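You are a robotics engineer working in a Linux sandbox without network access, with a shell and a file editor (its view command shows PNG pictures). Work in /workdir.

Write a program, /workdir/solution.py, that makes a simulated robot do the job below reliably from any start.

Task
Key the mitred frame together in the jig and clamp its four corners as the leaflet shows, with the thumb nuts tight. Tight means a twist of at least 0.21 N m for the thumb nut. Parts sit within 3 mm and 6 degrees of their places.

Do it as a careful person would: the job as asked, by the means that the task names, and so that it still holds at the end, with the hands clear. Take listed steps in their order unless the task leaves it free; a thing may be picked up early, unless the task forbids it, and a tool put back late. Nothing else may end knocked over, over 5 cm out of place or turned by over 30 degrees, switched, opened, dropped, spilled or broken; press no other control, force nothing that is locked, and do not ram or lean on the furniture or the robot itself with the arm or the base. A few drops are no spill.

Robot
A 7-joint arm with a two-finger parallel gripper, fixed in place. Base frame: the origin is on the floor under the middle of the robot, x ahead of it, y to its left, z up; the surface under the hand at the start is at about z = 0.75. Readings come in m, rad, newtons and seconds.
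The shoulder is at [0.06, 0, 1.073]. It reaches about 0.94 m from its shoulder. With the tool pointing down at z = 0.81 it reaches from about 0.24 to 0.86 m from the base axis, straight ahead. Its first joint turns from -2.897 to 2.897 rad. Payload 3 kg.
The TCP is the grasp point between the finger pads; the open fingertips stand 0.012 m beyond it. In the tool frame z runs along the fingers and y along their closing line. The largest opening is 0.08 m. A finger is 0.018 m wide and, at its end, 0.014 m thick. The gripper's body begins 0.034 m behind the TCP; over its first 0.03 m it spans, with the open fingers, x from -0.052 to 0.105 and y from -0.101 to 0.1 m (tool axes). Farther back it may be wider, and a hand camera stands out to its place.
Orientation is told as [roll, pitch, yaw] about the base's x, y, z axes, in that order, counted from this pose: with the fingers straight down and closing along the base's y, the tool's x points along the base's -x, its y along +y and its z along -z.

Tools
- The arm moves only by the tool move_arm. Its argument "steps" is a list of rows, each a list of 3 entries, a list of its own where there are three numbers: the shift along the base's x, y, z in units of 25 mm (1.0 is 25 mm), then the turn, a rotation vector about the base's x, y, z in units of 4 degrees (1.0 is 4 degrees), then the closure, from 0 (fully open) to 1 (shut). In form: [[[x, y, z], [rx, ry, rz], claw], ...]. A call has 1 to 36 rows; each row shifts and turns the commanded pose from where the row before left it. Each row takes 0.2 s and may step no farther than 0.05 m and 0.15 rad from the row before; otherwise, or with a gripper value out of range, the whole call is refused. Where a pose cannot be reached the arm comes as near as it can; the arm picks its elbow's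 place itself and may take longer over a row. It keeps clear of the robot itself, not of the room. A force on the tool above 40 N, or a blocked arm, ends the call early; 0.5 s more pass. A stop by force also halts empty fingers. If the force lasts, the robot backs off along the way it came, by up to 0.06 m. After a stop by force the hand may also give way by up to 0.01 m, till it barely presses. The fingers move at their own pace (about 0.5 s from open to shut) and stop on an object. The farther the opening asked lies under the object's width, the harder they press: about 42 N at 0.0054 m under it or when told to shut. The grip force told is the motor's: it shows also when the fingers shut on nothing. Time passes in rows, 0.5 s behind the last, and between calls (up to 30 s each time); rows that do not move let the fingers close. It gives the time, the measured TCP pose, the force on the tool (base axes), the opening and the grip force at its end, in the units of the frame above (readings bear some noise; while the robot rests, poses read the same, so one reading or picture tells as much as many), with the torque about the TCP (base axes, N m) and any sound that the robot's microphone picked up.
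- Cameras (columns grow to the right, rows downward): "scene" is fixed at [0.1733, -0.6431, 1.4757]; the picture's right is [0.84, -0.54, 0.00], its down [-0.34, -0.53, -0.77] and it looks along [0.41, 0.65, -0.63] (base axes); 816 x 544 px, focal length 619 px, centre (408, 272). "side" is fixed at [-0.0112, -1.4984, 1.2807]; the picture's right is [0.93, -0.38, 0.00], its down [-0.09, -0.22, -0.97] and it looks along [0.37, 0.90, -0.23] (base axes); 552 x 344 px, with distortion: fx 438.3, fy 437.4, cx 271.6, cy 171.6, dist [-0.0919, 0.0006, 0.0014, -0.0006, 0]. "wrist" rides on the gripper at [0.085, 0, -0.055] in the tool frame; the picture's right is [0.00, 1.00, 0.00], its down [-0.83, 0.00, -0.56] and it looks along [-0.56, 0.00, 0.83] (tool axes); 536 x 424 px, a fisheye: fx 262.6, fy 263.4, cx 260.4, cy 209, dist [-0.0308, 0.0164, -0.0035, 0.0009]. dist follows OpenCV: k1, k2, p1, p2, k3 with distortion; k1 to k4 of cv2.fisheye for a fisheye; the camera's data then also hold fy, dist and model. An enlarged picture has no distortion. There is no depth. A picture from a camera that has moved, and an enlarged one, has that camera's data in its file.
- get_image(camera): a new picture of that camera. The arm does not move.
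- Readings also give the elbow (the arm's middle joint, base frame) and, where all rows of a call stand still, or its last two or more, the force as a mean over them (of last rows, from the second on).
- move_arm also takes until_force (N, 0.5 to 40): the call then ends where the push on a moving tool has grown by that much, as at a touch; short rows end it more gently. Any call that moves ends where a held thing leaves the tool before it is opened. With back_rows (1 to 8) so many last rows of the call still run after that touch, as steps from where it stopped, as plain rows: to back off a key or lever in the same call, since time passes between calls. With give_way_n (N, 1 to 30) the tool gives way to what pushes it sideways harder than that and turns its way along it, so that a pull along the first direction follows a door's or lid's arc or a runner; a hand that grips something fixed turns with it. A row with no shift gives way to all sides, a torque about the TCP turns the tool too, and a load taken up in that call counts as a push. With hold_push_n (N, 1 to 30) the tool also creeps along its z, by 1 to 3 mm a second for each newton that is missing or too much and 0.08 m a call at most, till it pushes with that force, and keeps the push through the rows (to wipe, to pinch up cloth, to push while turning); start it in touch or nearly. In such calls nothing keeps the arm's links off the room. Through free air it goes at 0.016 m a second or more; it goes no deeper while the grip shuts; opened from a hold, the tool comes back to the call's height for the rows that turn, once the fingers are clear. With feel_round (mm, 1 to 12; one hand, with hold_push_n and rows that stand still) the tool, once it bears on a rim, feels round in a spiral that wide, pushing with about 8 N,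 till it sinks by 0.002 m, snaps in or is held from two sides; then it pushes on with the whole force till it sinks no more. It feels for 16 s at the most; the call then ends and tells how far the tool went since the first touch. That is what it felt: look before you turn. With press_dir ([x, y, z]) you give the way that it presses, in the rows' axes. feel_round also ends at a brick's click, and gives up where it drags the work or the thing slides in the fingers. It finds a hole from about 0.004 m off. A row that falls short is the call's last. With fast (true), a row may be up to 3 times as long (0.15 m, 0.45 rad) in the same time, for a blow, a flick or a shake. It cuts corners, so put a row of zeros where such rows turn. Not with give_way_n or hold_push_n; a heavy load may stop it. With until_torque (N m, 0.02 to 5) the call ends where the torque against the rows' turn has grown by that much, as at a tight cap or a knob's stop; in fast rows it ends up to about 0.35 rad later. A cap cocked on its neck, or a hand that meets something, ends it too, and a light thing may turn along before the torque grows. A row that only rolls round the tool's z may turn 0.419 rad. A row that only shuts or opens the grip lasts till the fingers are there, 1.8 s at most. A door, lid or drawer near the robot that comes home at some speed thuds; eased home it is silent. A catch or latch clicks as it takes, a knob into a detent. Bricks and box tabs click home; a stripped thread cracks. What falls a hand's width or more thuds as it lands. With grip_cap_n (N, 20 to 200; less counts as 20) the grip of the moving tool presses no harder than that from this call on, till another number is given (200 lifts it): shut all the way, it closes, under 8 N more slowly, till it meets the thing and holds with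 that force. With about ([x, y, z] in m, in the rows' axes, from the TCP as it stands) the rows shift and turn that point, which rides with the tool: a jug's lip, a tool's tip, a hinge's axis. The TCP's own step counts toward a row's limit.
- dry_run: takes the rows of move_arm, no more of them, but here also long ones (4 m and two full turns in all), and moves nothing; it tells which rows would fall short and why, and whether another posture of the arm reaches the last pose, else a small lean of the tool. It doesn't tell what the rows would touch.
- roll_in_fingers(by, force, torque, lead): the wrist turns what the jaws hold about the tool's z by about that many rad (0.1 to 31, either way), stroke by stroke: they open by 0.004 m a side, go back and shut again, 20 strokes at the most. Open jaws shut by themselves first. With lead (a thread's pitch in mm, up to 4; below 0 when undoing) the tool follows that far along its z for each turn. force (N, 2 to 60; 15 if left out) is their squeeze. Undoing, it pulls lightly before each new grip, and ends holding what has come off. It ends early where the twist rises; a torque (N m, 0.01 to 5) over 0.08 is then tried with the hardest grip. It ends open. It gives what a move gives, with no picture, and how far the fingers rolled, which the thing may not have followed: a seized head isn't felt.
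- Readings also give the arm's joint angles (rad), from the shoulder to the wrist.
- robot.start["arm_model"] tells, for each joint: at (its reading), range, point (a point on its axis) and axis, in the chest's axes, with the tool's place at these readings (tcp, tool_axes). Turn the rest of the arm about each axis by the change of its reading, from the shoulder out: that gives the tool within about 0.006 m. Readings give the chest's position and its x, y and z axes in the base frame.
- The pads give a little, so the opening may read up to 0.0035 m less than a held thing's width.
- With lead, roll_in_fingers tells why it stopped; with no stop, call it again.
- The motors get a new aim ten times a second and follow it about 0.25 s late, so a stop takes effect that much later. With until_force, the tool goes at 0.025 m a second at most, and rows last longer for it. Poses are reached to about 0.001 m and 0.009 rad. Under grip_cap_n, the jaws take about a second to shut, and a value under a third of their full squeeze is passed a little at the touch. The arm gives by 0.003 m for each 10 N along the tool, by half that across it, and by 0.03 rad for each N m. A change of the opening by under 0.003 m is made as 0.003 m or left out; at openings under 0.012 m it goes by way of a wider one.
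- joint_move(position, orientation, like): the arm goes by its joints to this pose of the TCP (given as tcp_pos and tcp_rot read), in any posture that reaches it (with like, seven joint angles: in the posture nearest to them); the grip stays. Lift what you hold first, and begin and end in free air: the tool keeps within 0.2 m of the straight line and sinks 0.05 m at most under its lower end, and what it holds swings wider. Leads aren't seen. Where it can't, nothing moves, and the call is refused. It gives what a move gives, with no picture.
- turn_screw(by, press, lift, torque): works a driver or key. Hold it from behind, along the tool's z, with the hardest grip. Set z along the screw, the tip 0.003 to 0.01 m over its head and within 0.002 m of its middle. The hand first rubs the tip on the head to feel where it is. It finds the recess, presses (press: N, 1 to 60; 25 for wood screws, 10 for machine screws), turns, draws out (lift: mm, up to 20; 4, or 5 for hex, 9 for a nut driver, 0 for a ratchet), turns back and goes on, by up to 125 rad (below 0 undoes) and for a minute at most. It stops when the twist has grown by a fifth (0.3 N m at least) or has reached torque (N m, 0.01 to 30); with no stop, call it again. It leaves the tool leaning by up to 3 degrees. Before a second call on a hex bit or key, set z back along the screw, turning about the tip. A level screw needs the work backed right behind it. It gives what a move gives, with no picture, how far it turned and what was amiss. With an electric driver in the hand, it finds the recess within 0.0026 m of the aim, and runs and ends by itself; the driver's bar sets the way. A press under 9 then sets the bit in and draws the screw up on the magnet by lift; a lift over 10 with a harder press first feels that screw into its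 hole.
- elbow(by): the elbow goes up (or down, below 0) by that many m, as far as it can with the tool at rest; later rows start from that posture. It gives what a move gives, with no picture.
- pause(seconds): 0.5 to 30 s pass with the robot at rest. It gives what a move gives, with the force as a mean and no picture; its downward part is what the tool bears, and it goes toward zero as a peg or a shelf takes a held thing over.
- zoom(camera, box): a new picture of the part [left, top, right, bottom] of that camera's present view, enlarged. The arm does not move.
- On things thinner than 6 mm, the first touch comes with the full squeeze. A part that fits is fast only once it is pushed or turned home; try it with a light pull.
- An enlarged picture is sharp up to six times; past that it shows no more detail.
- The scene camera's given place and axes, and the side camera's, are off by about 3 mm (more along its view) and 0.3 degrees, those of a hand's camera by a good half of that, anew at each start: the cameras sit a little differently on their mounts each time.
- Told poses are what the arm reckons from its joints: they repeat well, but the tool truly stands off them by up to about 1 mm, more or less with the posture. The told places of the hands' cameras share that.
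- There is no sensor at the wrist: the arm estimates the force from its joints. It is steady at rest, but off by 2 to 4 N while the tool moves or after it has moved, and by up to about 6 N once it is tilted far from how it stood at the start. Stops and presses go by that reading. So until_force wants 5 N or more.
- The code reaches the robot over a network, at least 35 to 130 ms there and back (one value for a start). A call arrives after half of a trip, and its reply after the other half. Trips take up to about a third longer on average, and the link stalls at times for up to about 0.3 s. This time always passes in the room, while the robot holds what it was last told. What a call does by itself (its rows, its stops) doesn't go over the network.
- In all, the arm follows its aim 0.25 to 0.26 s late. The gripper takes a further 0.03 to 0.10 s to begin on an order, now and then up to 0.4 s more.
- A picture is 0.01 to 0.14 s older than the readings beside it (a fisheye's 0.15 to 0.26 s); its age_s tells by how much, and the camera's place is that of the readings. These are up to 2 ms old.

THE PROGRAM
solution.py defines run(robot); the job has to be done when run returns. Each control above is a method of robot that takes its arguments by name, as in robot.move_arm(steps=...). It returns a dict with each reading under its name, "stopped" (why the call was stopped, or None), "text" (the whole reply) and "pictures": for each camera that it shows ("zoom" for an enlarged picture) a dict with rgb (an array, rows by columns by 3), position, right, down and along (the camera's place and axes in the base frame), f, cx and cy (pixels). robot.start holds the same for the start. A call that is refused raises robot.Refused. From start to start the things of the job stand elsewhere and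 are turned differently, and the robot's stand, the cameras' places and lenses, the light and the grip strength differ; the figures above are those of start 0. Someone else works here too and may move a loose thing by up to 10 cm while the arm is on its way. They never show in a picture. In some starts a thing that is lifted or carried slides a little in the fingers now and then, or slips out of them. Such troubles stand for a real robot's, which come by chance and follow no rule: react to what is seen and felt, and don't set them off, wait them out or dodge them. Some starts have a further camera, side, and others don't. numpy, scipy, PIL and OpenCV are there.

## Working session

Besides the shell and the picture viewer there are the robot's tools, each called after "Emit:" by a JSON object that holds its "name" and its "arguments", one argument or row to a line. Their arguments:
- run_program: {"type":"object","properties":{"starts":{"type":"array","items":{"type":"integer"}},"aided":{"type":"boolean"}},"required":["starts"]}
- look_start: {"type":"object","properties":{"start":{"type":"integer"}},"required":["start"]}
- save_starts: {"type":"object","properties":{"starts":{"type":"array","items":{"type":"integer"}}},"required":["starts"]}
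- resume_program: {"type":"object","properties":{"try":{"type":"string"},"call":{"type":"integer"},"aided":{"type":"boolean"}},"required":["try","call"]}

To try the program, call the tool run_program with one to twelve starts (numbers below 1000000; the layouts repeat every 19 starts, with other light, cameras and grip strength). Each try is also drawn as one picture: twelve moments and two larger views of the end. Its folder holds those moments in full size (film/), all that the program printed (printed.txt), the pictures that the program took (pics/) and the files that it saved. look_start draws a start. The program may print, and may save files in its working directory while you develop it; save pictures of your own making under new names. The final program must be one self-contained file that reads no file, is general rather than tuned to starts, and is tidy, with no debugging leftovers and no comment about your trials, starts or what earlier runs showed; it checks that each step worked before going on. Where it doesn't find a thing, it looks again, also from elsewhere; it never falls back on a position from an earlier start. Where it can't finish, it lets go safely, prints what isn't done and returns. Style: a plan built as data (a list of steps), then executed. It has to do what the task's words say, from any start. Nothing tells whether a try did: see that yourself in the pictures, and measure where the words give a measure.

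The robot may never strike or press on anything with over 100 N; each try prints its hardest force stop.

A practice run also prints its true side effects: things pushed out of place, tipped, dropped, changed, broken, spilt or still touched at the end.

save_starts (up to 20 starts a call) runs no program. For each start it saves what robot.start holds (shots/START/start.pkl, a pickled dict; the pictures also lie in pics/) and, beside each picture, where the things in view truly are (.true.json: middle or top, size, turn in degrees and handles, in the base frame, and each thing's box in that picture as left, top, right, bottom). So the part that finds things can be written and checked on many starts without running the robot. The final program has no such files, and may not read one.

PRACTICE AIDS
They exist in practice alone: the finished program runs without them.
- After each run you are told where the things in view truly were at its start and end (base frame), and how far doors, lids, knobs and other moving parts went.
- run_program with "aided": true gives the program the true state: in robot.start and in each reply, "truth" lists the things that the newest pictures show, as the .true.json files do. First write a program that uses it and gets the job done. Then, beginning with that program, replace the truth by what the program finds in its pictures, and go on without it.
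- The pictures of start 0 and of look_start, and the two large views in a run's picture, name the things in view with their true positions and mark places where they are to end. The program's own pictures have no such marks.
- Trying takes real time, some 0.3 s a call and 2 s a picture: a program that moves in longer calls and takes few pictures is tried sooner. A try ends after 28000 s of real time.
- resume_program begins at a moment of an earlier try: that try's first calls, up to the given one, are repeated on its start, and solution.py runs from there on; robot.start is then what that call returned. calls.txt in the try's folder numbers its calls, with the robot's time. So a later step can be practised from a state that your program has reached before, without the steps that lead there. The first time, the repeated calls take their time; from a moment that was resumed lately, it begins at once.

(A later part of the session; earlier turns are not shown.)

```bash
cd /workdir; cat src/c_vision.py
```

```text
# --------------------------------------------------------------------------- pictures

class View:
    """A picture and the camera that took it; the pose's axes are right, down and along."""

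    def __init__(self, rgb, pose, focal, centre, fisheye=None, hand=None, opening=FULL_OPENING):
        self.rgb, self.pose, self.fisheye = rgb, pose, fisheye
        self.focal, self.centre = np.array(focal, float), np.array(centre, float)
        self.size = np.array(rgb.shape[1::-1])
        self.hand, self.opening = hand, opening
        self.blur = float(np.clip(0.6 + focal[0] / 3000, 0.7, 1.3))

    @property
    def eye(self):
        return self.pose[:3, 3]

    @cached_property
    def smooth(self):
        return cv2.GaussianBlur(self.rgb.astype(np.float32), (0, 0), self.blur)

    @cached_property
    def grain(self):
        """The usual size of a slope in the picture where there is no edge."""
        return max(0.3, float(np.percentile(np.linalg.norm(np.diff(self.smooth[::5], axis=1), axis=2), 40)))

    @cached_property
    def fingers(self):
        return hand_shape(self.opening)

    def project(self, points):
        local = (np.asarray(points) - self.eye) @ self.pose[:3, :3]
        if self.fisheye is None:
            return local[..., :2] / np.maximum(local[..., 2:], 1e-4) * self.focal + self.centre
        off_axis = np.linalg.norm(local[..., :2], axis=-1, keepdims=True) + 1e-12
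        angle = np.arctan2(off_axis, local[..., 2:]).clip(0, 1.6)
        bent = angle * np.polyval([*self.fisheye[::-1], 1], angle ** 2)
        return local[..., :2] / off_axis * bent * self.focal + self.centre

    def motion(self, points):
        """The points' pixels, and how these move (2 by 3) as the points do."""
        pixels = self.project(points)
        return pixels, np.stack([self.project(points + step) - pixels for step in np.eye(3) * 1e-5], -1) / 1e-5

    def scale(self, point):
        """Pixels to the metre at a point."""
        return float(np.sqrt(np.prod(np.linalg.svd(self.motion(np.array([point]))[1][0], compute_uv=False))))

    def covers(self, points):
        pixels = self.project(points)
        inside = ((pixels > 4) & (pixels < self.size - 4)).all(-1)
        if self.fisheye is not None:
            inside &= np.linalg.norm((pixels - self.centre) / self.focal, axis=-1) < 1.0
        return inside

    def shows(self, points, hiders=()):
        """Which points are in the picture, with neither the hand nor a hider (shape, pose) before them."""
        seen = self.covers(points)
        for shape, pose in [*hiders, (self.fingers, self.hand)]:
            back = inverse(pose)
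            seen[seen] = ~shape.hides(carry(back, points[seen]), carry(back, self.eye))
        return seen

    def edges(self, shape, pose, hiders=(), most=500, creases=True):
        """The body's edge points that show, their directions, and which of them are on its outline."""
        points, directions, outline = shape.seen_from(carry(inverse(pose), self.eye))
        points = carry(pose, points)
        keep = np.flatnonzero(self.shows(points, hiders) & (outline | creases))
        keep = keep[np.linspace(0, len(keep) - 1, min(most, len(keep))).astype(int)]
        return points[keep], directions[keep] @ pose[:3, :3].T, outline[keep]


def sample(image, pixels):
    pixels = (pixels - 0.5).astype(np.float32)
    return cv2.remap(image, pixels[..., 0], pixels[..., 1], cv2.INTER_LINEAR, borderMode=cv2.BORDER_REPLICATE)


def across(motion, directions):
    """Unit vectors of the picture, along and across edges of these directions."""
    along = unit(np.einsum("nij,nj->ni", motion, directions) + 1e-12)
    return along, along[:, ::-1] * [1, -1]


# --------------------------------------------------------------------------- fitting shapes to pictures

@dataclass
class Marks:
    """Edge points of a model, each with how far along its normal the picture has that edge."""
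    points: np.ndarray
    normals: np.ndarray
    offsets: np.ndarray     # NaN where no edge was found
    pixel: np.ndarray       # the size of a pixel there
    outline: np.ndarray

    def levers(self, pivot):
        """How the offsets change as the body shifts and turns in the pivot's axes."""
        axes = pivot[:3, :3]
        return np.c_[self.normals @ axes, np.cross(self.points - pivot[:3, 3], self.normals) @ axes]

    @staticmethod
    def joined(several):
        return Marks(*(np.concatenate(column) for column in zip(*(vars(marks).values() for marks in several))))


def find_edges(view, points, directions, outline, reach):
    """Looks across each edge, as far as reach, for the picture's edge."""
    if not len(points):
        return Marks(points, points, np.zeros(0), np.zeros(0), outline)
    pixels, motion = view.motion(points)
    along, normal = across(motion, directions)
    gain = np.einsum("ni,nij->nj", normal, motion)
    pixel = 1 / np.linalg.norm(gain, axis=1)
    limit = np.clip(reach / pixel, 2.0, 40.0)[:, None]
    steps, asides = span(limit.max() + 4, 0.5), span(4.5, 1.5) * view.blur
    line = pixels[:, None] + normal[:, None] * steps[:, None]
    strips = np.array([sample(view.smooth, line + along[:, None] * aside) for aside in asides])
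    profile, askew = strips.mean(0), np.linalg.norm(np.tensordot(asides / (asides @ asides), strips, 1), axis=2)
    slope = np.linalg.norm(profile[:, 2:] - profile[:, :-2], axis=2)
    before, here, after, steps = slope[:, 5:-7], slope[:, 6:-6], slope[:, 7:-5], steps[7:-7]
    clearness = here - np.minimum(slope[:, :-12], slope[:, 12:]) - 2 * askew[:, 7:-7]
    peaks = (here >= before) & (here > after) & (clearness > 1.4 * view.grain) & (abs(steps) <= limit)
    merit = peaks * np.sqrt(abs(clearness)) * np.exp(-0.7 * (steps / limit) ** 2)
    best = (np.arange(len(points)), merit.argmax(1))
    finer = 0.25 * (before[best] - after[best]) / np.minimum(before[best] - 2 * here[best] + after[best], -1e-6)
    offsets = np.where(merit[best] > 0, (steps[best[1]] + finer) * pixel, np.nan)
    return Marks(points, gain * pixel[:, None], offsets, pixel, outline)


def settle_on(marks, levers, spread, so_far, reach):
    """The small move that lays the marks on their edges; it sets outliers aside and heeds the spread."""
    found = np.isfinite(marks.offsets)
    levers, offsets, pixel = levers[found] * spread, marks.offsets[found], marks.pixel[found]
    trust = np.where(marks.outline[found], 1, 0.3) / (0.4 * pixel + 0.05 * MM) ** 2 / 8
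    so_far = so_far / np.maximum(spread, 1e-12)
    step = np.zeros(len(spread))
    for tolerance in np.geomspace(reach, max(reach / 4, 0.3 * MM), 6):
        weights = trust / (1 + ((offsets - levers @ step) / np.maximum(tolerance, 0.7 * pixel)) ** 2) ** 2
        normal = levers.T @ (levers * weights[:, None]) + np.eye(len(spread))
        step = np.linalg.solve(normal, levers.T @ (weights * offsets) - so_far)
    return step * spread


def nudge(pivot, move):
    """The motion, in the base frame, of a shift and a turn that are given in the pivot's axes."""
    return pivot @ frame(move[:3], turn(move[3:])) @ inverse(pivot)


def leeway(x=0, y=0, z=0, roll=0, pitch=0, yaw=0):
    """How far a pose may be off, from mm and degrees."""
    return np.array([x * MM, y * MM, z * MM, roll * DEG, pitch * DEG, yaw * DEG])


def mark_bodies(views, bodies, hiders, reach, creases):
    return Marks.joined([find_edges(view, *view.edges(*body, [*hiders, *bodies[:i], *bodies[i + 1:]],
                                                      creases=creases), reach)
                         for view in views for i, body in enumerate(bodies)])


def support_of(views, bodies, hiders=()):
    """The share of the bodies' outline that the pictures confirm."""
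    marks = mark_bodies(views, bodies, hiders, 0.8 * MM, False)
    close = abs(marks.offsets) < np.maximum(0.35 * MM, 0.9 * marks.pixel)
    return close.sum() / max(len(close), 40 * len(views) - 15)


def fit(views, bodies, pivot, spread, hiders=(), reach=2 * MM):
    """The motion that lays the bodies (shape, pose), moved as one, on the pictures, and its support."""
    move = np.zeros(6)
    for reach in [*np.geomspace(reach, 0.6 * MM, 4), 0.5 * MM]:
        moved = [(shape, nudge(pivot, move) @ pose) for shape, pose in bodies]
        marks = mark_bodies(views, moved, hiders, reach, reach < 0.7 * MM)
        move += settle_on(marks, marks.levers(shifted(pivot, pivot[:3, :3] @ move[:3])), spread, move, reach)
    motion = nudge(pivot, move)
    return motion, support_of(views, [(shape, motion @ pose) for shape, pose in bodies], hiders)


def edge_field(view, point, step):
    """For each pixel, twice the bearing of the edge there, as a vector that is the longer the clearer it is.

    It is blurred so that a search in such steps, near that point, misses no edge."""
    blur = step * view.scale(point)
    image = cv2.GaussianBlur(view.rgb.astype(np.float32), (0, 0), max(0.6, blur / 2))
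    dy, dx = np.gradient(image, axis=(0, 1))
    xx, yy, xy = (dx * dx).sum(2), (dy * dy).sum(2), (dx * dy).sum(2)
    strength = xx + yy + (6 * view.grain / max(1.0, blur)) ** 2
    return cv2.GaussianBlur(np.dstack([(xx - yy) / strength, 2 * xy / strength]), (0, 0), max(0.5, blur / 2))


def scan(views, shape, poses, shifts, step, hiders=(), best=3):
    """Tries poses at shifts, the same or each its own, against the pictures' edges; gives the best shifted poses."""
    fields = [edge_field(view, carry(poses[0], shape.middle), step) for view in views]
    found = []
    for pose, shifts in zip(poses, np.broadcast_to(shifts, (len(poses), *shifts.shape[-2:]))):
        scores, count = np.zeros(len(shifts)), 0
        for view, field in zip(views, fields):
            points, directions, _ = view.edges(shape, pose, hiders, most=30 + 60 // len(views), creases=False)
            if len(points) >= 15:
                x, y = across(view.motion(points)[1], directions)[1].T
                there = sample(field, view.project(points + shifts[:, None]))
                scores += np.einsum("snk,nk->s", there, np.c_[x * x - y * y, 2 * x * y])
                count += len(points)
        if count:
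            found.append((scores.max() / max(count, 30 * len(views)), shifted(pose, shifts[scores.argmax()])))
    return [pose for _, pose in sorted(found, key=first, reverse=True)[:best]]


def fit_lying(views, shape, pose, hiders=(), reach=2 * MM):
    """Fits a body that keeps its height and lies as it does; gives (support, pose)."""
    pivot = frame(carry(pose, shape.middle))
    motion, support = fit(views, [(shape, pose)], pivot, leeway(5, 5, yaw=10), hiders, reach)
    return support, motion @ pose


def spun(shape, pose, angle):
    """The pose turned about the upright through the body's middle."""
    return nudge(frame(carry(pose, shape.middle)), leeway(yaw=angle / DEG)) @ pose


def search_lying(views, shape, pose, shifts, swing, step, hiders=()):
    """Looks for a body at these shifts from a pose and within a swing of it; gives (support, pose)."""
    poses = [spun(shape, pose, angle) for angle in span(swing, 1.6 * step / shape.radius)]
    fits = [fit_lying(views, shape, guess, hiders, step) for guess in scan(views, shape, poses, shifts, step, hiders)]
    return max(fits, key=first, default=(0.0, pose))


def fit_freely(views, shape, pose, hiders, reach):
    """Fits a body that may shift and turn every way; gives (support, pose)."""
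    swing = 5 * MM / shape.radius / DEG
    motion, support = fit(views, [(shape, pose)], pose @ frame(shape.middle), leeway(4, 4, 4, 12, swing, swing),
                          hiders, reach)
    return support, motion @ pose


def agreement(views, shape, pose, hiders):
    """The mean support of pictures taken in different postures, each allowed the little error of its own."""
    pivot = frame(carry(pose, shape.middle))
    return np.mean([fit([view], [(shape, pose)], pivot, leeway(0.4, 0.4, 0.4), hiders, 1.3 * MM)[1] for view in views])


def attitudes(kind):
    """Rotations that cover all the ways in which a part can lie."""
    step = np.pi / 2 / max(6, round(kind.shape.radius / (7 * MM)))
    yaws = np.arange(0, 6.28, step)
    angles = [(yaw, tilt, spin)
              for tilt in np.arange(0, np.pi / (2 if kind.two_sided else 1) + step / 2, step)
              for spin in np.linspace(0, kind.period, max(1, round(kind.period * np.sin(tilt) / step)), endpoint=False)
              for yaw in yaws]
    return Rotation.from_euler("ZYZ", angles).as_matrix()


def search_freely(views, kind, hull, hiders):
    """The likeliest poses of a part that lies in any way where the hull has room for it."""
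    shape, step = kind.shape, hull.step
    guesses = scan(views, shape, *hull.best_fillings(shape, attitudes(kind)), step, best=250)
    guesses = scan(views, shape, guesses, grid(*[span(step, step / 2)] * 3), step / 2, best=100)
    fits = [fit_freely(views, shape, guess, hiders, 1.3 * step) for guess in unlike(shape, guesses, 1.5 * step)[:16]]
    return [pose for _, pose in sorted(fits, key=first, reverse=True)[:4]]


def unlike(shape, poses, distance):
    """The poses without those in which the shape lies within a distance of where an earlier one has it."""
    kept, tree = [], cKDTree(shape.points)
    for pose in poses:
        if all(tree.query(carry(inverse(old) @ pose, shape.points[::7]))[0].max() > distance for old in kept):
            kept.append(pose)
    return kept


def square(half, step):
    return grid(span(half, step), span(half, step), [0])


def calibrate(views, jig):
    """The jig's pose and the hand camera's error, from pictures of the jig taken at several yaws."""
    spread = np.r_[leeway(10, 10, 0.3, 0.05, 0.05, 5), leeway(2, 2, 2, 0.2, 0.2, 0.2)]
    told, move = [view.pose for view in views], np.zeros(12)
    for reach in [*np.geomspace(5 * MM, 0.6 * MM, 6), 0.6 * MM]:
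        pose, error = nudge(jig, move[:6]) @ jig, frame(move[6:9], turn(move[9:]))
        for view, camera in zip(views, told):
            view.pose = camera @ error
        marks = [mark_bodies([view], [(JIG, pose)], [(STUDS, pose)], reach, False) for view in views]
        levers = np.vstack([np.c_[seen.levers(pose), -seen.levers(view.pose)] for seen, view in zip(marks, views)])
        move += settle_on(Marks.joined(marks), levers, spread, move, reach)
    return pose, error


# --------------------------------------------------------------------------- the table from above

class TopView(View):
    """A picture redrawn as if its camera looked straight down, with maps of the colours of the job."""
    CELL = 2 * MM

    def __init__(self, view, table_colour=None, reach=0.42):
        cells = int(2 * reach / self.CELL)
        depth = view.eye[2] - TABLE - 15 * MM
        ahead = view.pose[:3, 2] * [1, 1, 0] * 0.15
        middle = np.array([*view.eye[:2], TABLE + 15 * MM]) + ahead
        offsets = (np.arange(cells) + 0.5 - cells / 2) * self.CELL
        self.ground = middle + np.dstack([*np.meshgrid(offsets, -offsets), np.zeros((cells, cells))])
        super().__init__(sample(view.rgb, view.project(self.ground)), frame(view.eye, np.diag([1.0, -1.0, -1.0])),
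                         [depth / self.CELL] * 2, cells / 2 - ahead[:2] * [1, -1] / self.CELL,
                         hand=view.hand, opening=view.opening)
        self.source = view
        coarse = self.ground[2::4, 2::4]
        shown = view.shows(coarse.reshape(-1, 3)).reshape(coarse.shape[:2]).astype(np.uint8)
        self.valid = cv2.resize(cv2.erode(shown, np.ones((3, 3))), (cells, cells), interpolation=cv2.INTER_NEAREST) > 0
        self.logs = np.log(self.smooth + 8)
        self.table_colour = self.usual_colour() if table_colour is None else table_colour
        self.colours = self.sort_colours()

    def covers(self, points):
        return super().covers(points) & self.source.covers(points)

    def usual_colour(self):
        """The commonest colour under the camera."""
        logs = self.logs[self.valid & (self.ground[..., 0] > TABLE_FRONT + 0.03)][::37]
        tones = np.c_[np.diff(logs), logs.mean(1) / 4]
        alike = max(cKDTree(tones).query_ball_point(tones[::5], 0.05), key=len)
        return np.median(logs[alike], 0)

    def sort_colours(self):
        """Each colour is judged against the table's own, which takes out the camera's cast."""
        logs = self.logs - self.table_colour
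        light, redness, yellowness = logs.mean(2), logs[..., 0] - logs[..., 1], logs[..., 1] - logs[..., 2]
        glossy, warm = light > 0.1, yellowness > 0.65 * redness - 0.07
        colours = {"red": (redness > np.where(glossy, 0.3, 0.42)) & (yellowness < 0.4 * redness),
                   "orange": (redness > 0.1 + 0.27 * yellowness) & (yellowness > np.where(glossy, 0.05, 0.22)) & warm,
                   "green": redness < -0.2,
                   "white": (light > 0.42) & (abs(redness) < 0.2) & (yellowness < 0.14)}
        levels = np.clip(light * 60 + 128, 0, 255).astype(np.uint8)
        plain = self.valid & (light < 0.4) & ~colours["red"] & ~colours["orange"]
        around = cv2.medianBlur(np.where(plain, levels, 128).astype(np.uint8), 35)
        colours["dark"] = (levels < around - 15.0) & ~colours["red"] & ~colours["orange"]
        return {name: mask & self.valid for name, mask in colours.items()}

    def on_level(self, cells, z):
        """Where the rays through these cells meet a level."""
        return self.eye + (self.ground[cells] - self.eye) * (self.eye[2] - z) / (self.eye[2] - self.ground[0, 0, 2])

    def footprint(self, bodies, margin=0.0, flanks=True):
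        """The cells that bodies (shape, pose) cover in the picture, or else only their tops."""
        mask = np.zeros(self.valid.shape, np.uint8)
        for shape, pose in bodies:
            for prism in shape.solids:
                corners = [(*corner, z) for corner in prism.outline for z in [prism.high] + flanks * [prism.low]]
                pixels = self.project(carry(pose, corners)).clip(-5000, 5000)
                cv2.fillConvexPoly(mask, cv2.convexHull(pixels.astype(np.int32)), 1)
        size = 2 * int(margin / self.CELL) + 1
        return cv2.dilate(mask, cv2.getStructuringElement(cv2.MORPH_ELLIPSE, (size, size))) > 0

    def depth(self, mask):
        """How deep in a mask each cell lies; outside it, below 0."""
        inside, outside = (cv2.distanceTransform(side.astype(np.uint8), cv2.DIST_L2, 5) for side in (mask, ~mask))
        return (inside - outside) * self.CELL

    def patches(self, mask, least):
        """The connected patches of a mask that have at least this area, each as a mask, the largest first."""
        mask = cv2.morphologyEx(mask.astype(np.uint8), cv2.MORPH_OPEN, np.ones((3, 3)))
        count, labels, stats, _ = cv2.connectedComponentsWithStats(mask)
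        areas = stats[:, cv2.CC_STAT_AREA] * self.CELL ** 2
        return [labels == k for k in sorted(range(1, count), key=lambda k: -areas[k]) if areas[k] >= least]


class Hull:
    """The space round a spot in cells, each with a vote from every view that shows a colour there."""

    def __init__(self, tops, colour, news, bodies, spot, size, step):
        """news: for each view, where that colour is not accounted for by the known bodies."""
        sides, heights = span(size + 0.05, step), np.arange(TABLE - step / 2, TABLE + 0.09, step)
        self.step, self.cells = step, grid(sides + spot[0], sides + spot[1], heights)
        self.counts = np.array([len(sides), len(sides), len(heights)])
        empty = self.cells[:, 2] > TABLE
        for shape, pose in bodies:
            local = carry(inverse(pose), self.cells)
            near = empty & ((local > shape.extents[:, 0]) & (local < shape.extents[:, 1])).all(1)
            empty[near] = ~shape.holds(local[near])
        self.votes = empty * self.count([np.where(top.valid, top.colours[colour], 0.5) for top in tops], tops)
        fresh = empty * self.count(news, tops)
        labels = ndimage.label((fresh > max(1.5, fresh.max() - 0.6)).reshape(self.counts))[0].ravel()
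        self.blob = self.cells[labels == 1 + np.bincount(labels, minlength=2)[1:].argmax()]

    def count(self, masks, tops):
        return sum(sample(cv2.morphologyEx(mask.astype(np.float32), cv2.MORPH_CLOSE, np.ones((5, 5))),
                          top.project(self.cells.reshape(self.counts[0], -1, 3))) for mask, top in zip(masks, tops)).ravel()

    def best_fillings(self, shape, attitudes):
        """The poses with which a shape fills the hull best, at the blob, and for each the shifts worth a closer try."""
        misfit = attitudes @ np.cov(shape.bulk.T) @ attitudes.transpose(0, 2, 1) - np.cov(self.blob.T)
        attitudes = attitudes[np.argsort(np.linalg.norm(misfit, axis=(1, 2)))[:2500]]
        distance = np.linalg.norm(self.cells - self.blob.mean(0), axis=1)
        near = cKDTree(self.blob).query(self.cells, distance_upper_bound=4 * self.step)[0] < np.inf
        middles = np.argsort(distance + ~near + (self.votes < self.votes.max() - 1.6))[:2500]
        points = shape.bulk[np.linspace(0, len(shape.bulk) - 1, 60).astype(int)] - shape.middle
        strides = np.array([self.counts[1] * self.counts[2], self.counts[2], 1])
        fills = np.array([self.votes.take(middles + (np.rint(points @ axes.T / self.step).astype(int) @ strides)[:, None],
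                                          mode="clip").mean(0) for axes in attitudes])
        best = np.argsort(-fills.max(1))[:900]
        places = self.cells[middles][np.argsort(-fills[best], axis=1)[:, :300]]
        poses = [frame(place[0], axes) @ frame(-shape.middle) for place, axes in zip(places, attitudes[best])]
        return poses, places - places[:, :1]
```

```bash
cd /workdir; cat src/d_arm.py src/e_bench.py
```

```text
# --------------------------------------------------------------------------- the arm

SHOULDER = np.array([0.06, 0.0, 1.073])
ROLL_RANGE = (-108 * DEG, 198 * DEG)    # the hand's yaw, counted from the bearing of its place
STILL = [0.0, 0.0, 0.0]


def hand_pose(place, yaw, lean=STILL):
    """Fingers down, turned by yaw and then leant by a level rotation vector."""
    return frame(place, turn(lean) @ turn((0, 0, yaw)) @ FINGERS_DOWN)


def bearing(place):
    return np.arctan2(place[1] - SHOULDER[1], place[0] - SHOULDER[0])


def yaw_and_lean(hand):
    """The inverse of hand_pose, with the yaw that the wrist's range has."""
    lean = turn_onto(-UP, hand[:3, 2])
    middle = bearing(hand[:3, 3]) + np.mean(ROLL_RANGE)
    return middle + wrap(yaw_of(turn(-lean) @ hand[:3, :3] @ FINGERS_DOWN) - middle), lean


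def wrist_of(hand):
    """Where the forearm ends."""
    flange = hand[:3, 3] - 0.207 * hand[:3, 2]
    return flange + 0.088 * unit((SHOULDER - flange) @ hand[:3, :2] @ hand[:3, :2].T)


def roll_of(hand):
    return yaw_and_lean(hand)[0] - bearing(hand[:3, 3])


def reach_left(hand):
    """By how much the arm could still stretch or fold with the hand there; below 0 it cannot."""
    stretch = np.linalg.norm(wrist_of(hand) - SHOULDER)
    return min(0.719 - stretch, stretch - 0.24)


def ease_of(hand):
    """Below 0 where the arm cannot take the pose; up to 1 where it has room to spare."""
    roll = roll_of(hand)
    return min(reach_left(hand) / 0.02, (roll - ROLL_RANGE[0]) / 0.5, (ROLL_RANGE[1] - roll) / 0.5, 1.0)


def between(start, goal, stride=0.04, swing=0.13, ease=True):
    """The poses of a straight move, the goal included, on which the wrist stays in its range."""
    (yaw_a, lean_a), (yaw_b, lean_b) = yaw_and_lean(start), yaw_and_lean(goal)
    way = goal[:3, 3] - start[:3, 3]
    turned = np.hypot(yaw_b - yaw_a, np.linalg.norm(lean_b - lean_a))
    count = max(1, int(np.ceil(max(np.linalg.norm(way) / stride, turned / swing) - 1e-6)))
    weights = np.r_[0.4, np.ones(count - 1), 0.6] if ease and count > 1 else np.ones(count)
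    return [hand_pose(start[:3, 3] + way * share, yaw_a + (yaw_b - yaw_a) * share, lean_a + (lean_b - lean_a) * share)
            for share in np.cumsum(weights) / weights.sum()]


class Setback(Exception):
    """Something went wrong that another go may mend."""


class Arm:
    """The robot's controls, with all poses in the frame in which its hand camera is told."""

    def __init__(self, robot):
        self.robot, self.reading = robot, robot.start
        self.lens = robot.start["pictures"]["wrist"]
        self.camera_error = np.eye(4)   # the camera's true pose, from its told one
        self.offset = np.zeros(3)       # the hand's place as its camera tells it, from the TCP's reading
        self.goal = self.hand           # where the rows have sent the hand; each picture sets it right
        self.closure = 0.0

    @property
    def hand(self):
        axes = Rotation.from_euler("xyz", self.reading["tcp_rot"]).as_matrix()
        return frame(self.reading["tcp_pos"] + self.offset, axes @ FINGERS_DOWN)

    @property
    def opening(self):
        return self.reading["gripper_width"]

    @property
    def twist(self):
        """How hard the thing in the fingers resists being turned clockwise."""
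        return self.reading["wrist_torque"][2]

    @property
    def wound_up(self):
        """Whether the upper arm has twisted far from its plain posture, as it does little by little."""
        return abs(self.reading["joint angles"][2]) > 0.95

    def call(self, control, **arguments):
        """Runs a control that leaves the hand wherever it ends."""
        try:
            self.reading = control(**arguments)
        except self.robot.Refused as refusal:
            raise Setback(f"the robot refused a call ({refusal})") from refusal
        self.goal = self.hand

    def run(self, poses, rest=0, **options):
        """Goes through the poses, a row for each; tells whether it got to the end."""
        poses = [self.goal, *poses]
        rows = [[((b[:3, 3] - a[:3, 3]) / 0.025).tolist(), (turn_between(a, b) / (4 * DEG)).tolist(), self.closure]
                for a, b in zip(poses, poses[1:])] + [[STILL, STILL, self.closure]] * rest
        for start in range(0, len(rows), 36):
            self.call(self.robot.move_arm, steps=rows[start:start + 36], **options)
            if self.reading["stopped"]:
                if 'asked' not in self.reading['stopped'] and 'sank' not in self.reading['stopped']: log('STOPPED', self.reading['stopped'], self.hand[:3, 3], self.reading['contact_force'])  #dev
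                return False
        self.goal = poses[-1]
        return True

    def move(self, *goals):
        """Goes straight from goal to goal and comes to rest; tells whether it got to the end."""
        return self.run([pose for a, b in zip([self.goal, *goals], goals) for pose in between(a, b)], rest=2)

    def feel_to(self, goal, force=6.0):
        """A slow move that ends at a touch; tells whether it got to the goal untouched."""
        return self.run(between(self.goal, goal, 4 * MM, ease=False), until_force=force)

    def roll(self, angle, step=24 * DEG, **options):
        """Turns the hand about the upright through its TCP; tells whether it got to the end."""
        count = int(np.ceil(abs(angle) / step - 1e-6))
        pivot = frame(self.goal[:3, 3])
        return self.run([nudge(pivot, leeway(yaw=share * angle / DEG)) @ self.goal
                         for share in np.arange(1, count + 1) / count], rest=2, **options)

    def unwind(self):
        """Goes back to the plain posture and to the same pose, for which the hand needs free air."""
        joints, ahead = self.reading["joint angles"], bearing(self.hand[:3, 3])
        plain = [ahead, joints[1] * np.cos(joints[0] - ahead), 0, joints[3], 0, joints[5], -roll_of(self.hand)]
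        self.call(self.robot.joint_move, position=self.reading["tcp_pos"], orientation=self.reading["tcp_rot"],
                  like=[float(angle) for angle in plain])
        log('unwound', np.array(joints), np.array(self.reading['joint angles']))  #dev

    def set_opening(self, opening):
        self.closure = float(np.clip(1 - opening / FULL_OPENING, 0, 1))

    def grip(self, opening):
        self.set_opening(opening)
        self.run([], rest=1)

    def view_from(self, picture):
        told = frame(picture["position"], np.array([picture["right"], picture["down"], picture["along"]]).T)
        told[:3, :3] = Rotation.from_matrix(told[:3, :3]).as_matrix()
        hand = self.goal = told @ inverse(MOUNT)
        self.offset = hand[:3, 3] - self.reading["tcp_pos"]
        return View(picture["rgb"], told @ self.camera_error, (picture["f"], picture.get("fy", picture["f"])),
                    (picture["cx"], picture["cy"]), picture["dist"] if picture.get("model") == "fisheye" else None,
                    hand, self.opening)

    def look(self):
        return self.view_from(self.robot.get_image(camera="wrist")["pictures"]["wrist"])

    def zoom(self, points, margin=5 * MM):
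        """An enlarged picture of the points and a margin round them, as far as the camera has them in view."""
        lens = self.lens
        whole = View(lens["rgb"], self.hand @ MOUNT @ self.camera_error, (lens["f"], lens["fy"]),
                     (lens["cx"], lens["cy"]), lens["dist"])
        points = np.reshape(points, (-1, 3))
        pixels = whole.project((points[:, None] + np.vstack([np.eye(3), -np.eye(3)]) * margin).reshape(-1, 3))
        low, high = (np.clip(end, [40, 0], whole.size - [40, 30]) for end in (pixels.min(0), pixels.max(0)))
        half = np.clip((high - low).max() / 2, 32, 170)
        middle = np.clip((low + high) / 2, half, whole.size - half)
        window = [int(value) for value in (*(middle - half), *(middle + half))]
        return self.view_from(self.robot.zoom(camera="wrist", box=window)["pictures"]["zoom"])


# --------------------------------------------------------------------------- what is known of the table

LEAST_AREA = {"orange": 30e-4, "red": 8e-4, "dark": 2.4e-4}     # of a patch of colour that may be a part


class Bench:
    """The jig, the leaflet, the parts that lie about and the parts that are fitted."""

    def __init__(self):
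        self.jig = self.leaflet = None
        self.loose = []
        self.fitted = {}        # for each filled slot, its part's pose in the jig's axes

    def stock(self, kind):
        return [part for part in self.loose if part.kind is kind]

    def neighbours(self, parts):
        """The other loose parts that lie within a finger's room of these."""
        points = np.vstack([np.zeros((0, 3))] + [part.bulk for part in parts])
        return [part for part in self.loose
                if part not in parts and gap(points, part.pose, part.kind.shape.extents[None]) < 0.024]

    def lacking(self):
        """The kinds of the parts that are not accounted for, one for each."""
        known = [part.kind for part in self.loose] + [slot.kind for slot in self.fitted]
        return [kind for kind in KINDS for _ in range(kind.count - known.count(kind))]

    def missing(self):
        """How many things are not accounted for."""
        return len(self.lacking()) + (self.leaflet is None)

    def assembly(self, but=None):
        return [(slot.kind.shape, self.jig @ pose) for slot, pose in self.fitted.items() if slot is not but]

    def bodies(self, but=None):
        """Everything on the table as (shape, pose), save one loose part or one slot's part."""
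        fixed = [(shape, self.jig) for shape in (JIG, STUDS, JIG_PLATE)] if self.jig is not None else []
        fixed += [(LEAFLET, self.leaflet)] if self.leaflet is not None else []
        return fixed + self.assembly(but) + [part.body for part in self.loose if part is not but]

    def hiders(self, point, eye, but=None):
        """The bodies that may stand between the eye and what is round a point."""
        way = unit(eye - point)
        return [(shape, pose) for shape, pose in self.bodies(but) if shape not in (JIG, LEAFLET)
                and np.linalg.norm(np.cross(carry(pose, shape.middle) - point, way)) < shape.radius + 0.06]

    def obstacles(self, but=None):
        return np.vstack([np.zeros((0, 3))] + [carry(pose, shape.bulk) for shape, pose in self.bodies(but)])

    def on_table(self, points):
        x, y, _ = np.moveaxis(points, -1, 0)
        return (x > TABLE_FRONT) & (x < 1.07) & (abs(y - self.jig[1, 3]) < 0.615)

    def over_plate(self, point):
        return (abs(carry(inverse(self.jig), point)[:2]) < JIG_PLATE.extents[:2, 1]).all()

    def level_at(self, point):
        """How high the table or the jig's plate is there."""
        return self.jig[2, 3] - (0 if self.over_plate(point) else PLATE)

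    def stands(self, part):
        """Whether a part is known to be upright on the table or the plate."""
        return part.pose[2, 2] > 1 - 1e-5 and abs(part.pose[2, 3] - self.level_at(part.middle)) < 0.5 * MM

    def set_level(self, part):
        """Takes a part that is all but upright on the table or the plate to be just that."""
        shape, level = part.kind.shape, self.level_at(part.middle)
        foot = carry(part.pose, shape.corners[shape.corners[:, 2] == 0])
        if part.pose[2, 2] > 0.997 and abs(foot[:, 2] - level).max() < 2.7 * MM:
            part.pose = flat(*part.middle[:2], level, yaw_of(part.pose)) @ frame(-shape.middle * [1, 1, 0])

    def admits(self, part):
        """Whether a part could be where it seems to be: resting on something, and not sunk into anything."""
        core = part.middle + 0.7 * (part.bulk - part.middle)
        sunk = [core[:, 2] < TABLE, *(shape.holds(carry(inverse(pose), core)) for shape, pose in self.bodies())]
        aloft = min(part.bulk[:, 2].min() - TABLE, gap(self.obstacles(), part.pose, part.kind.shape.extents[None]))
        return np.any(sunk, 0).mean() < 0.1 and aloft < 4 * MM

    def unexplained(self, top, colour):
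        """Where a view from above has a colour that no known thing of that colour accounts for."""
        others = [JIG, JIG_PLATE, *(kind.shape for kind in KINDS if kind.colour != colour)]
        known = [body for body in self.bodies() if body[0] not in others]
        return top.colours[colour] & self.on_table(top.ground) & ~top.footprint(known, 4 * MM)

    def oddities(self, top):
        """The patches in a view that may be lacking parts, each as (spot, colour, depth)."""
        clear = np.linalg.norm(top.ground - top.eye, axis=2) < 0.56
        for body in [(JIG_PLATE, self.jig), *self.assembly()]:
            clear &= top.footprint([body], flanks=False) | ~top.footprint([body], 2 * MM)
        return [(top.ground[patch].mean(0), colour, top.depth(patch).max())
                for colour in {kind.colour for kind in self.lacking()}
                for patch in top.patches(self.unexplained(top, colour) & clear, 0.7 * LEAST_AREA[colour])]


def gap(obstacles, pose, boxes, most=0.03):
    """The least distance from the obstacles to boxes whose extents are given in the pose's axes."""
    local = carry(inverse(pose), obstacles)
    local = local[((local > boxes[..., 0].min(0) - most) & (local < boxes[..., 1].max(0) + most)).all(1), None]
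    outside = np.maximum(boxes[..., 0] - local, local - boxes[..., 1]).clip(0)
    return float(np.sqrt((outside ** 2).sum(2).min(initial=most ** 2)))


def room_for(obstacles, hand, opening):
    """The least distance from the table and the obstacles to the hand and the forearm."""
    wrist, boxes = wrist_of(hand), hand_boxes(opening)
    return min(lowest(hand, boxes) - TABLE, gap(obstacles, hand, boxes),
               gap(obstacles, flat(*wrist, bearing(wrist)), FOREARM))


def lowest(pose, boxes):
    return pose[2, 3] + (boxes * pose[2, :3, None]).min(2).sum(1).min()


def find_leaflet(top, jig):
    """The leaflet's pose, from the near edge of the white sheet behind the jig; None if it does not show."""
    white = top.colours["white"] & ~top.footprint([(JIG_PLATE, jig)], 6 * MM) & (top.ground[..., 0] > jig[0, 3])
    sheet = np.any([np.zeros_like(white), *top.patches(white, 0.002)], 0)
    rows = np.flatnonzero(sheet.any(1))
    if len(rows) < 100:
        return None
    foot = top.on_level((rows, sheet[rows].argmax(1)), LEAFLET_FOOT)

    def along_line(yaw):
        local = carry(flat(0, 0, 0, -yaw), foot)
        near = abs(local[:, :1] - local[:, 0]) < 2.5 * MM
        return local[near[near.sum(1).argmax()]]

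    yaw = max(span(0.5, 0.008), key=lambda yaw: len(along_line(yaw)))
    line = along_line(yaw)
    guess = flat(0, 0, 0, yaw) @ frame((line.min(0) + line.max(0)) / 2) @ LEAFLET_LEAN
    support, pose = fit_lying([top.source], LEAFLET, guess, [(JIG_PLATE, jig)], 12 * MM)
    return pose if support > 0.5 else None


def recognise(view, top, patch, colour, bench):
    """The part that best explains a patch of colour and an enlarged view of it, if one does."""
    middle = top.ground[patch].mean(0)
    depth = top.depth(patch)
    hiders = bench.hiders(middle, view.eye)
    found = []
    for kind in (kind for kind in KINDS if kind.colour == colour):
        every = 2 if kind.shape.radius > 0.05 else 1
        spots = top.ground[::every, ::every][depth[::every, ::every] > min(kind.core, depth.max() / 2)]
        if len(spots):
            guess = frame([*(middle - kind.shape.middle)[:2], bench.level_at(middle)])
            support, pose = search_lying([view], kind.shape, guess, spots - middle, kind.period / 2,
                                         every * top.CELL, hiders)
            filled = top.colours[colour][top.footprint([(kind.shape, pose)])].mean()
            log('  patch', colour, middle, patch.sum(), kind.name, support, filled)  #dev
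            if support > 0.55 and filled > (0.35 if colour == "dark" else 0.8):
                found.append(Part(kind, pose, support, doubtful=True))
    best = max(found, key=lambda part: part.support * part.kind.shape.radius ** 0.5, default=None)
    if best: snap(view, [best.body], 'id_%.2f' % best.support, hiders)  #dev
    return best


class Eyes:
    """Keeps the bench up to date with the hand's camera."""

    def __init__(self, arm, bench):
        self.arm, self.bench = arm, bench
        self.table_colour = TopView(arm.view_from(arm.lens)).table_colour

    def from_above(self):
        return TopView(self.arm.look(), self.table_colour)

    def spot_jig(self):
        """The jig's rough pose, from its green pad; None if it does not show."""
        top = self.from_above()
        for patch in top.patches(top.colours["green"], 0.008):
            guess = flat(*top.on_level(patch, TABLE + PLATE + FENCE).mean(0)[:2], TABLE + PLATE)
            support, pose = search_lying([top.source], JIG, guess, square(0.03, 3 * MM), np.pi / 2, 3 * MM)
            log('jig', support, pose[:3, 3], yaw_of(pose))  #dev
            if support > 0.5:
                return pose
        return None

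    def take_stock(self, near=0.5):
        """Checks the loose parts in view, as far as near, and adds new ones that stand upright; gives the view."""
        bench, top = self.bench, self.from_above()
        if bench.leaflet is None:
            bench.leaflet = find_leaflet(top, bench.jig)
        for part in list(bench.loose):
            if np.linalg.norm(part.middle - top.eye) < min(near, 0.42):
                self.still_there(part, top.source)
        close = bench.on_table(top.ground) & (np.linalg.norm(top.ground - top.eye, axis=2) < near + 0.06)
        free = close & ~top.footprint([body for body in bench.bodies() if body[0] is not JIG_PLATE], 4 * MM)
        for colour, least in LEAST_AREA.items():
            waiting = top.patches(top.colours[colour] & free, least)
            while waiting:
                patch = waiting.pop(0)
                part = self.identify(top, patch, colour, near)
                if part:
                    bench.loose.append(part)
                    free &= ~top.footprint([part.body], 4 * MM)
                    if (patch & ~free).any():
                        waiting += top.patches(patch & free, least)
        return top

    def still_there(self, part, view):
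        """Whether a picture leaves it possible that a loose part lies where it did; if not, it is struck off."""
        hiders = self.bench.hiders(part.middle, view.eye, part)
        shape, pose = part.body
        outline = shape.seen_from(carry(inverse(pose), view.eye))[2].sum()
        if len(view.edges(shape, pose, hiders, creases=False)[0]) > 0.6 * outline:
            support, found = fit_lying([view], shape, pose, hiders, 3 * MM)
            log('  still', part.kind.name, support, np.linalg.norm(found[:3, 3] - pose[:3, 3]) * 1e3)  #dev
            moved, distance = np.linalg.norm([carry(found, shape.middle), view.eye] - part.middle, axis=1)
            if support < min(0.27, 0.6 - distance) or moved > 4 * MM + distance / 100:
                log('gone', part.kind.name, part.middle, support, moved * 1e3, distance)  #dev
                self.bench.loose.remove(part)
        return part in self.bench.loose

    def identify(self, top, patch, colour, near):
        """The upright part that a patch of colour shows, found in an enlarged picture; None if it shows none."""
        middle = top.ground[patch].mean(0)
        cut_off = cv2.dilate(patch.astype(np.uint8), np.ones((5, 5))) & ~top.valid
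        thin = not cv2.erode(patch.astype(np.uint8), np.ones((5, 5))).any()
        if np.linalg.norm(middle - top.eye) > near or cut_off.sum() > 5 or thin:
            return None
        view = self.arm.zoom(top.ground[patch], 15 * MM)
        return recognise(view, top, patch, colour, self.bench)

    def pin_down(self, part):
        """Measures a loose part from close by; tells whether it is there, and strikes it off if not."""
        shape, pose = part.body
        view = self.arm.zoom(carry(pose, shape.corners), 8 * MM) if shape.radius < 0.05 else self.arm.look()
        hiders = self.bench.hiders(part.middle, view.eye, part)
        part.support, part.pose = search_lying([view], shape, pose, square(4 * MM, MM), 3 * DEG, MM, hiders)
        log('pin', part.kind.name, part.support, mv(part.pose @ inverse(pose), pose))  #dev
        snap(view, [part.body], 'pin', hiders)  #dev
        if part.support < (0.6 if self.bench.stands(part) else 0.45):
            self.bench.loose.remove(part)
        return part in self.bench.loose

    def find_held(self, view, part):
        """The pose of the part in the hand. If it has slid, its pose in the hand's axes is set right too."""
        shape, pose = part.kind.shape, view.hand @ part.pose
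        motion, part.support = fit([view], [(shape, pose)], view.hand, leeway(3, 1, 0.4, 0.3, 0.5, 1), reach=2.5 * MM)
        log(' held %.2f' % part.support, part.kind.name, mv(motion, view.hand), 'w', view.opening * 1e3)  #dev
        if part.support > 0.7:
            return motion @ pose
        dump('held', view, KINDS.index(part.kind), part.pose, self.bench)  #dev
        found = motion @ pose
        poses = [nudge(view.hand, leeway(pitch=angle / DEG)) @ pose for angle in span(0.5, 1.6 * MM / shape.radius)]
        shifts = grid(span(12 * MM, MM), [0], np.arange(-2, 13, 2) * MM) @ view.hand[:3, :3].T
        to_beat = part.support + 0.1
        for guess in scan([view], shape, poses, shifts, MM):
            motion, support = fit([view], [(shape, guess)], view.hand, leeway(3, 1, 3, 0.3, 3, 1))
            log('  slid? %.2f' % support, mv(motion @ guess @ inverse(pose), view.hand))  #dev
            if support > to_beat:
                found, part.support, to_beat = motion @ guess, support, support
                part.pose = inverse(view.hand) @ found
        return found

    def centre_on(self, slot):
        """The level shift from where a nut on its stud is thought to be to where a new picture shows it."""
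        bench = self.bench
        pose = bench.jig @ bench.fitted[slot]
        view = self.arm.zoom(carry(pose, NUT.shape.corners), 8 * MM)
        support, found = search_lying([view], NUT.shape, pose, square(3 * MM, MM), NUT.period / 2, MM)
        log(' centre', support, mv(found @ inverse(pose), pose))  #dev
        return (found - pose)[:3, 3] * (support > 0.6)

    def in_place(self, slot):
        """Whether a new picture shows a fitted part in its place."""
        bench, shape = self.bench, slot.kind.shape
        pose = bench.jig @ bench.fitted[slot]
        views = [self.arm.look()]
        if shape.radius < 0.05:
            views.append(self.arm.zoom(carry(pose, shape.corners), 25 * MM))
        others, studs = [(JIG, bench.jig), *bench.assembly(but=slot)], (STUDS, bench.jig)
        shift, seen = fit(views, others, pose, leeway(1.5, 1.5, 0.4, 0.03, 0.03, 0.3), [(shape, pose), studs])
        hiders, pose = [(body, shift @ at) for body, at in [*others, studs]], shift @ pose
        swing = NUT.period / 2 if slot.kind is NUT else 0
        support, found = max(fit_lying(views, shape, pose, hiders),
                             search_lying(views, shape, pose, square(2 * MM, MM), swing, MM, hiders), key=first)
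        log(' check', slot.name, 'jig %.2f' % seen, 'part %.2f' % support, mv(found @ inverse(pose), pose))  #dev
        snap(views[-1], [(shape, found), *hiders[:-1]], 'check', hiders[-1:])  #dev
        off = np.linalg.norm(carry(found, shape.middle) - carry(pose, shape.middle))
        return support > 0.55 and off < 2.5 * MM and abs(turn_between(pose, found)[2]) < 5 * DEG + 2 * swing


def make_out(tops, views, spot, kinds, bench):
    """The part of one of these kinds that lies in any way near a spot, from views from several sides; or None."""
    size, colour = max(kind.shape.radius for kind in kinds), kinds[0].colour
    step = (3 if size < 0.03 else 4) * MM
    near = [(shape, pose) for shape, pose in bench.bodies()
            if shape is not LEAFLET and gap(spot[None], pose, shape.extents[None], 1) < size + 0.03]
    hiders = [body for body in near if body[0] is not JIG]

    def on_a_face(kind, up):
        guess, swing = resting(kind.shape, up, spot, bench.level_at(spot)), kind.period / 2 if up[2] else np.pi
        return search_lying(views, kind.shape, guess, square(6 * step, step / 2), swing, step / 1.5, hiders)[1:]

    def in_any_way(kind):
        hull = Hull(tops, colour, [bench.unexplained(top, colour) for top in tops], near, spot, size, step)
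        return search_freely(views, kind, hull, hiders) if len(hull.blob) > 12 else []

    searches = [*((kind, partial(on_a_face, up=UP)) for kind in kinds),
                *((kind, partial(on_a_face, up=up)) for kind in kinds for up in kind.tipped),
                *((kind, in_any_way) for kind in kinds)]
    best = Part(kinds[0], frame(spot))
    for kind, search in searches:
        for guess in search(kind):
            _, pose = fit_freely(views, kind.shape, guess, hiders, 2 * MM)
            part = Part(kind, pose, agreement(views, kind.shape, pose, hiders))
            log('  option', kind.name, '%.2f' % part.support, pose[2, :3], bench.admits(part))  #dev
            if part.support > best.support and bench.admits(part):
                best = part
        if best.support > (0.75 if best.kind.two_sided else 0.85):
            break
    log('make out', best.kind.name, best.support, best.middle, 'up', best.pose[2, :3])  #dev
    for view in views: snap(view, [best.body], 'stray_%.2f' % best.support, hiders)  #dev
    bench.set_level(best)
    return best if best.support > 0.48 else None
```

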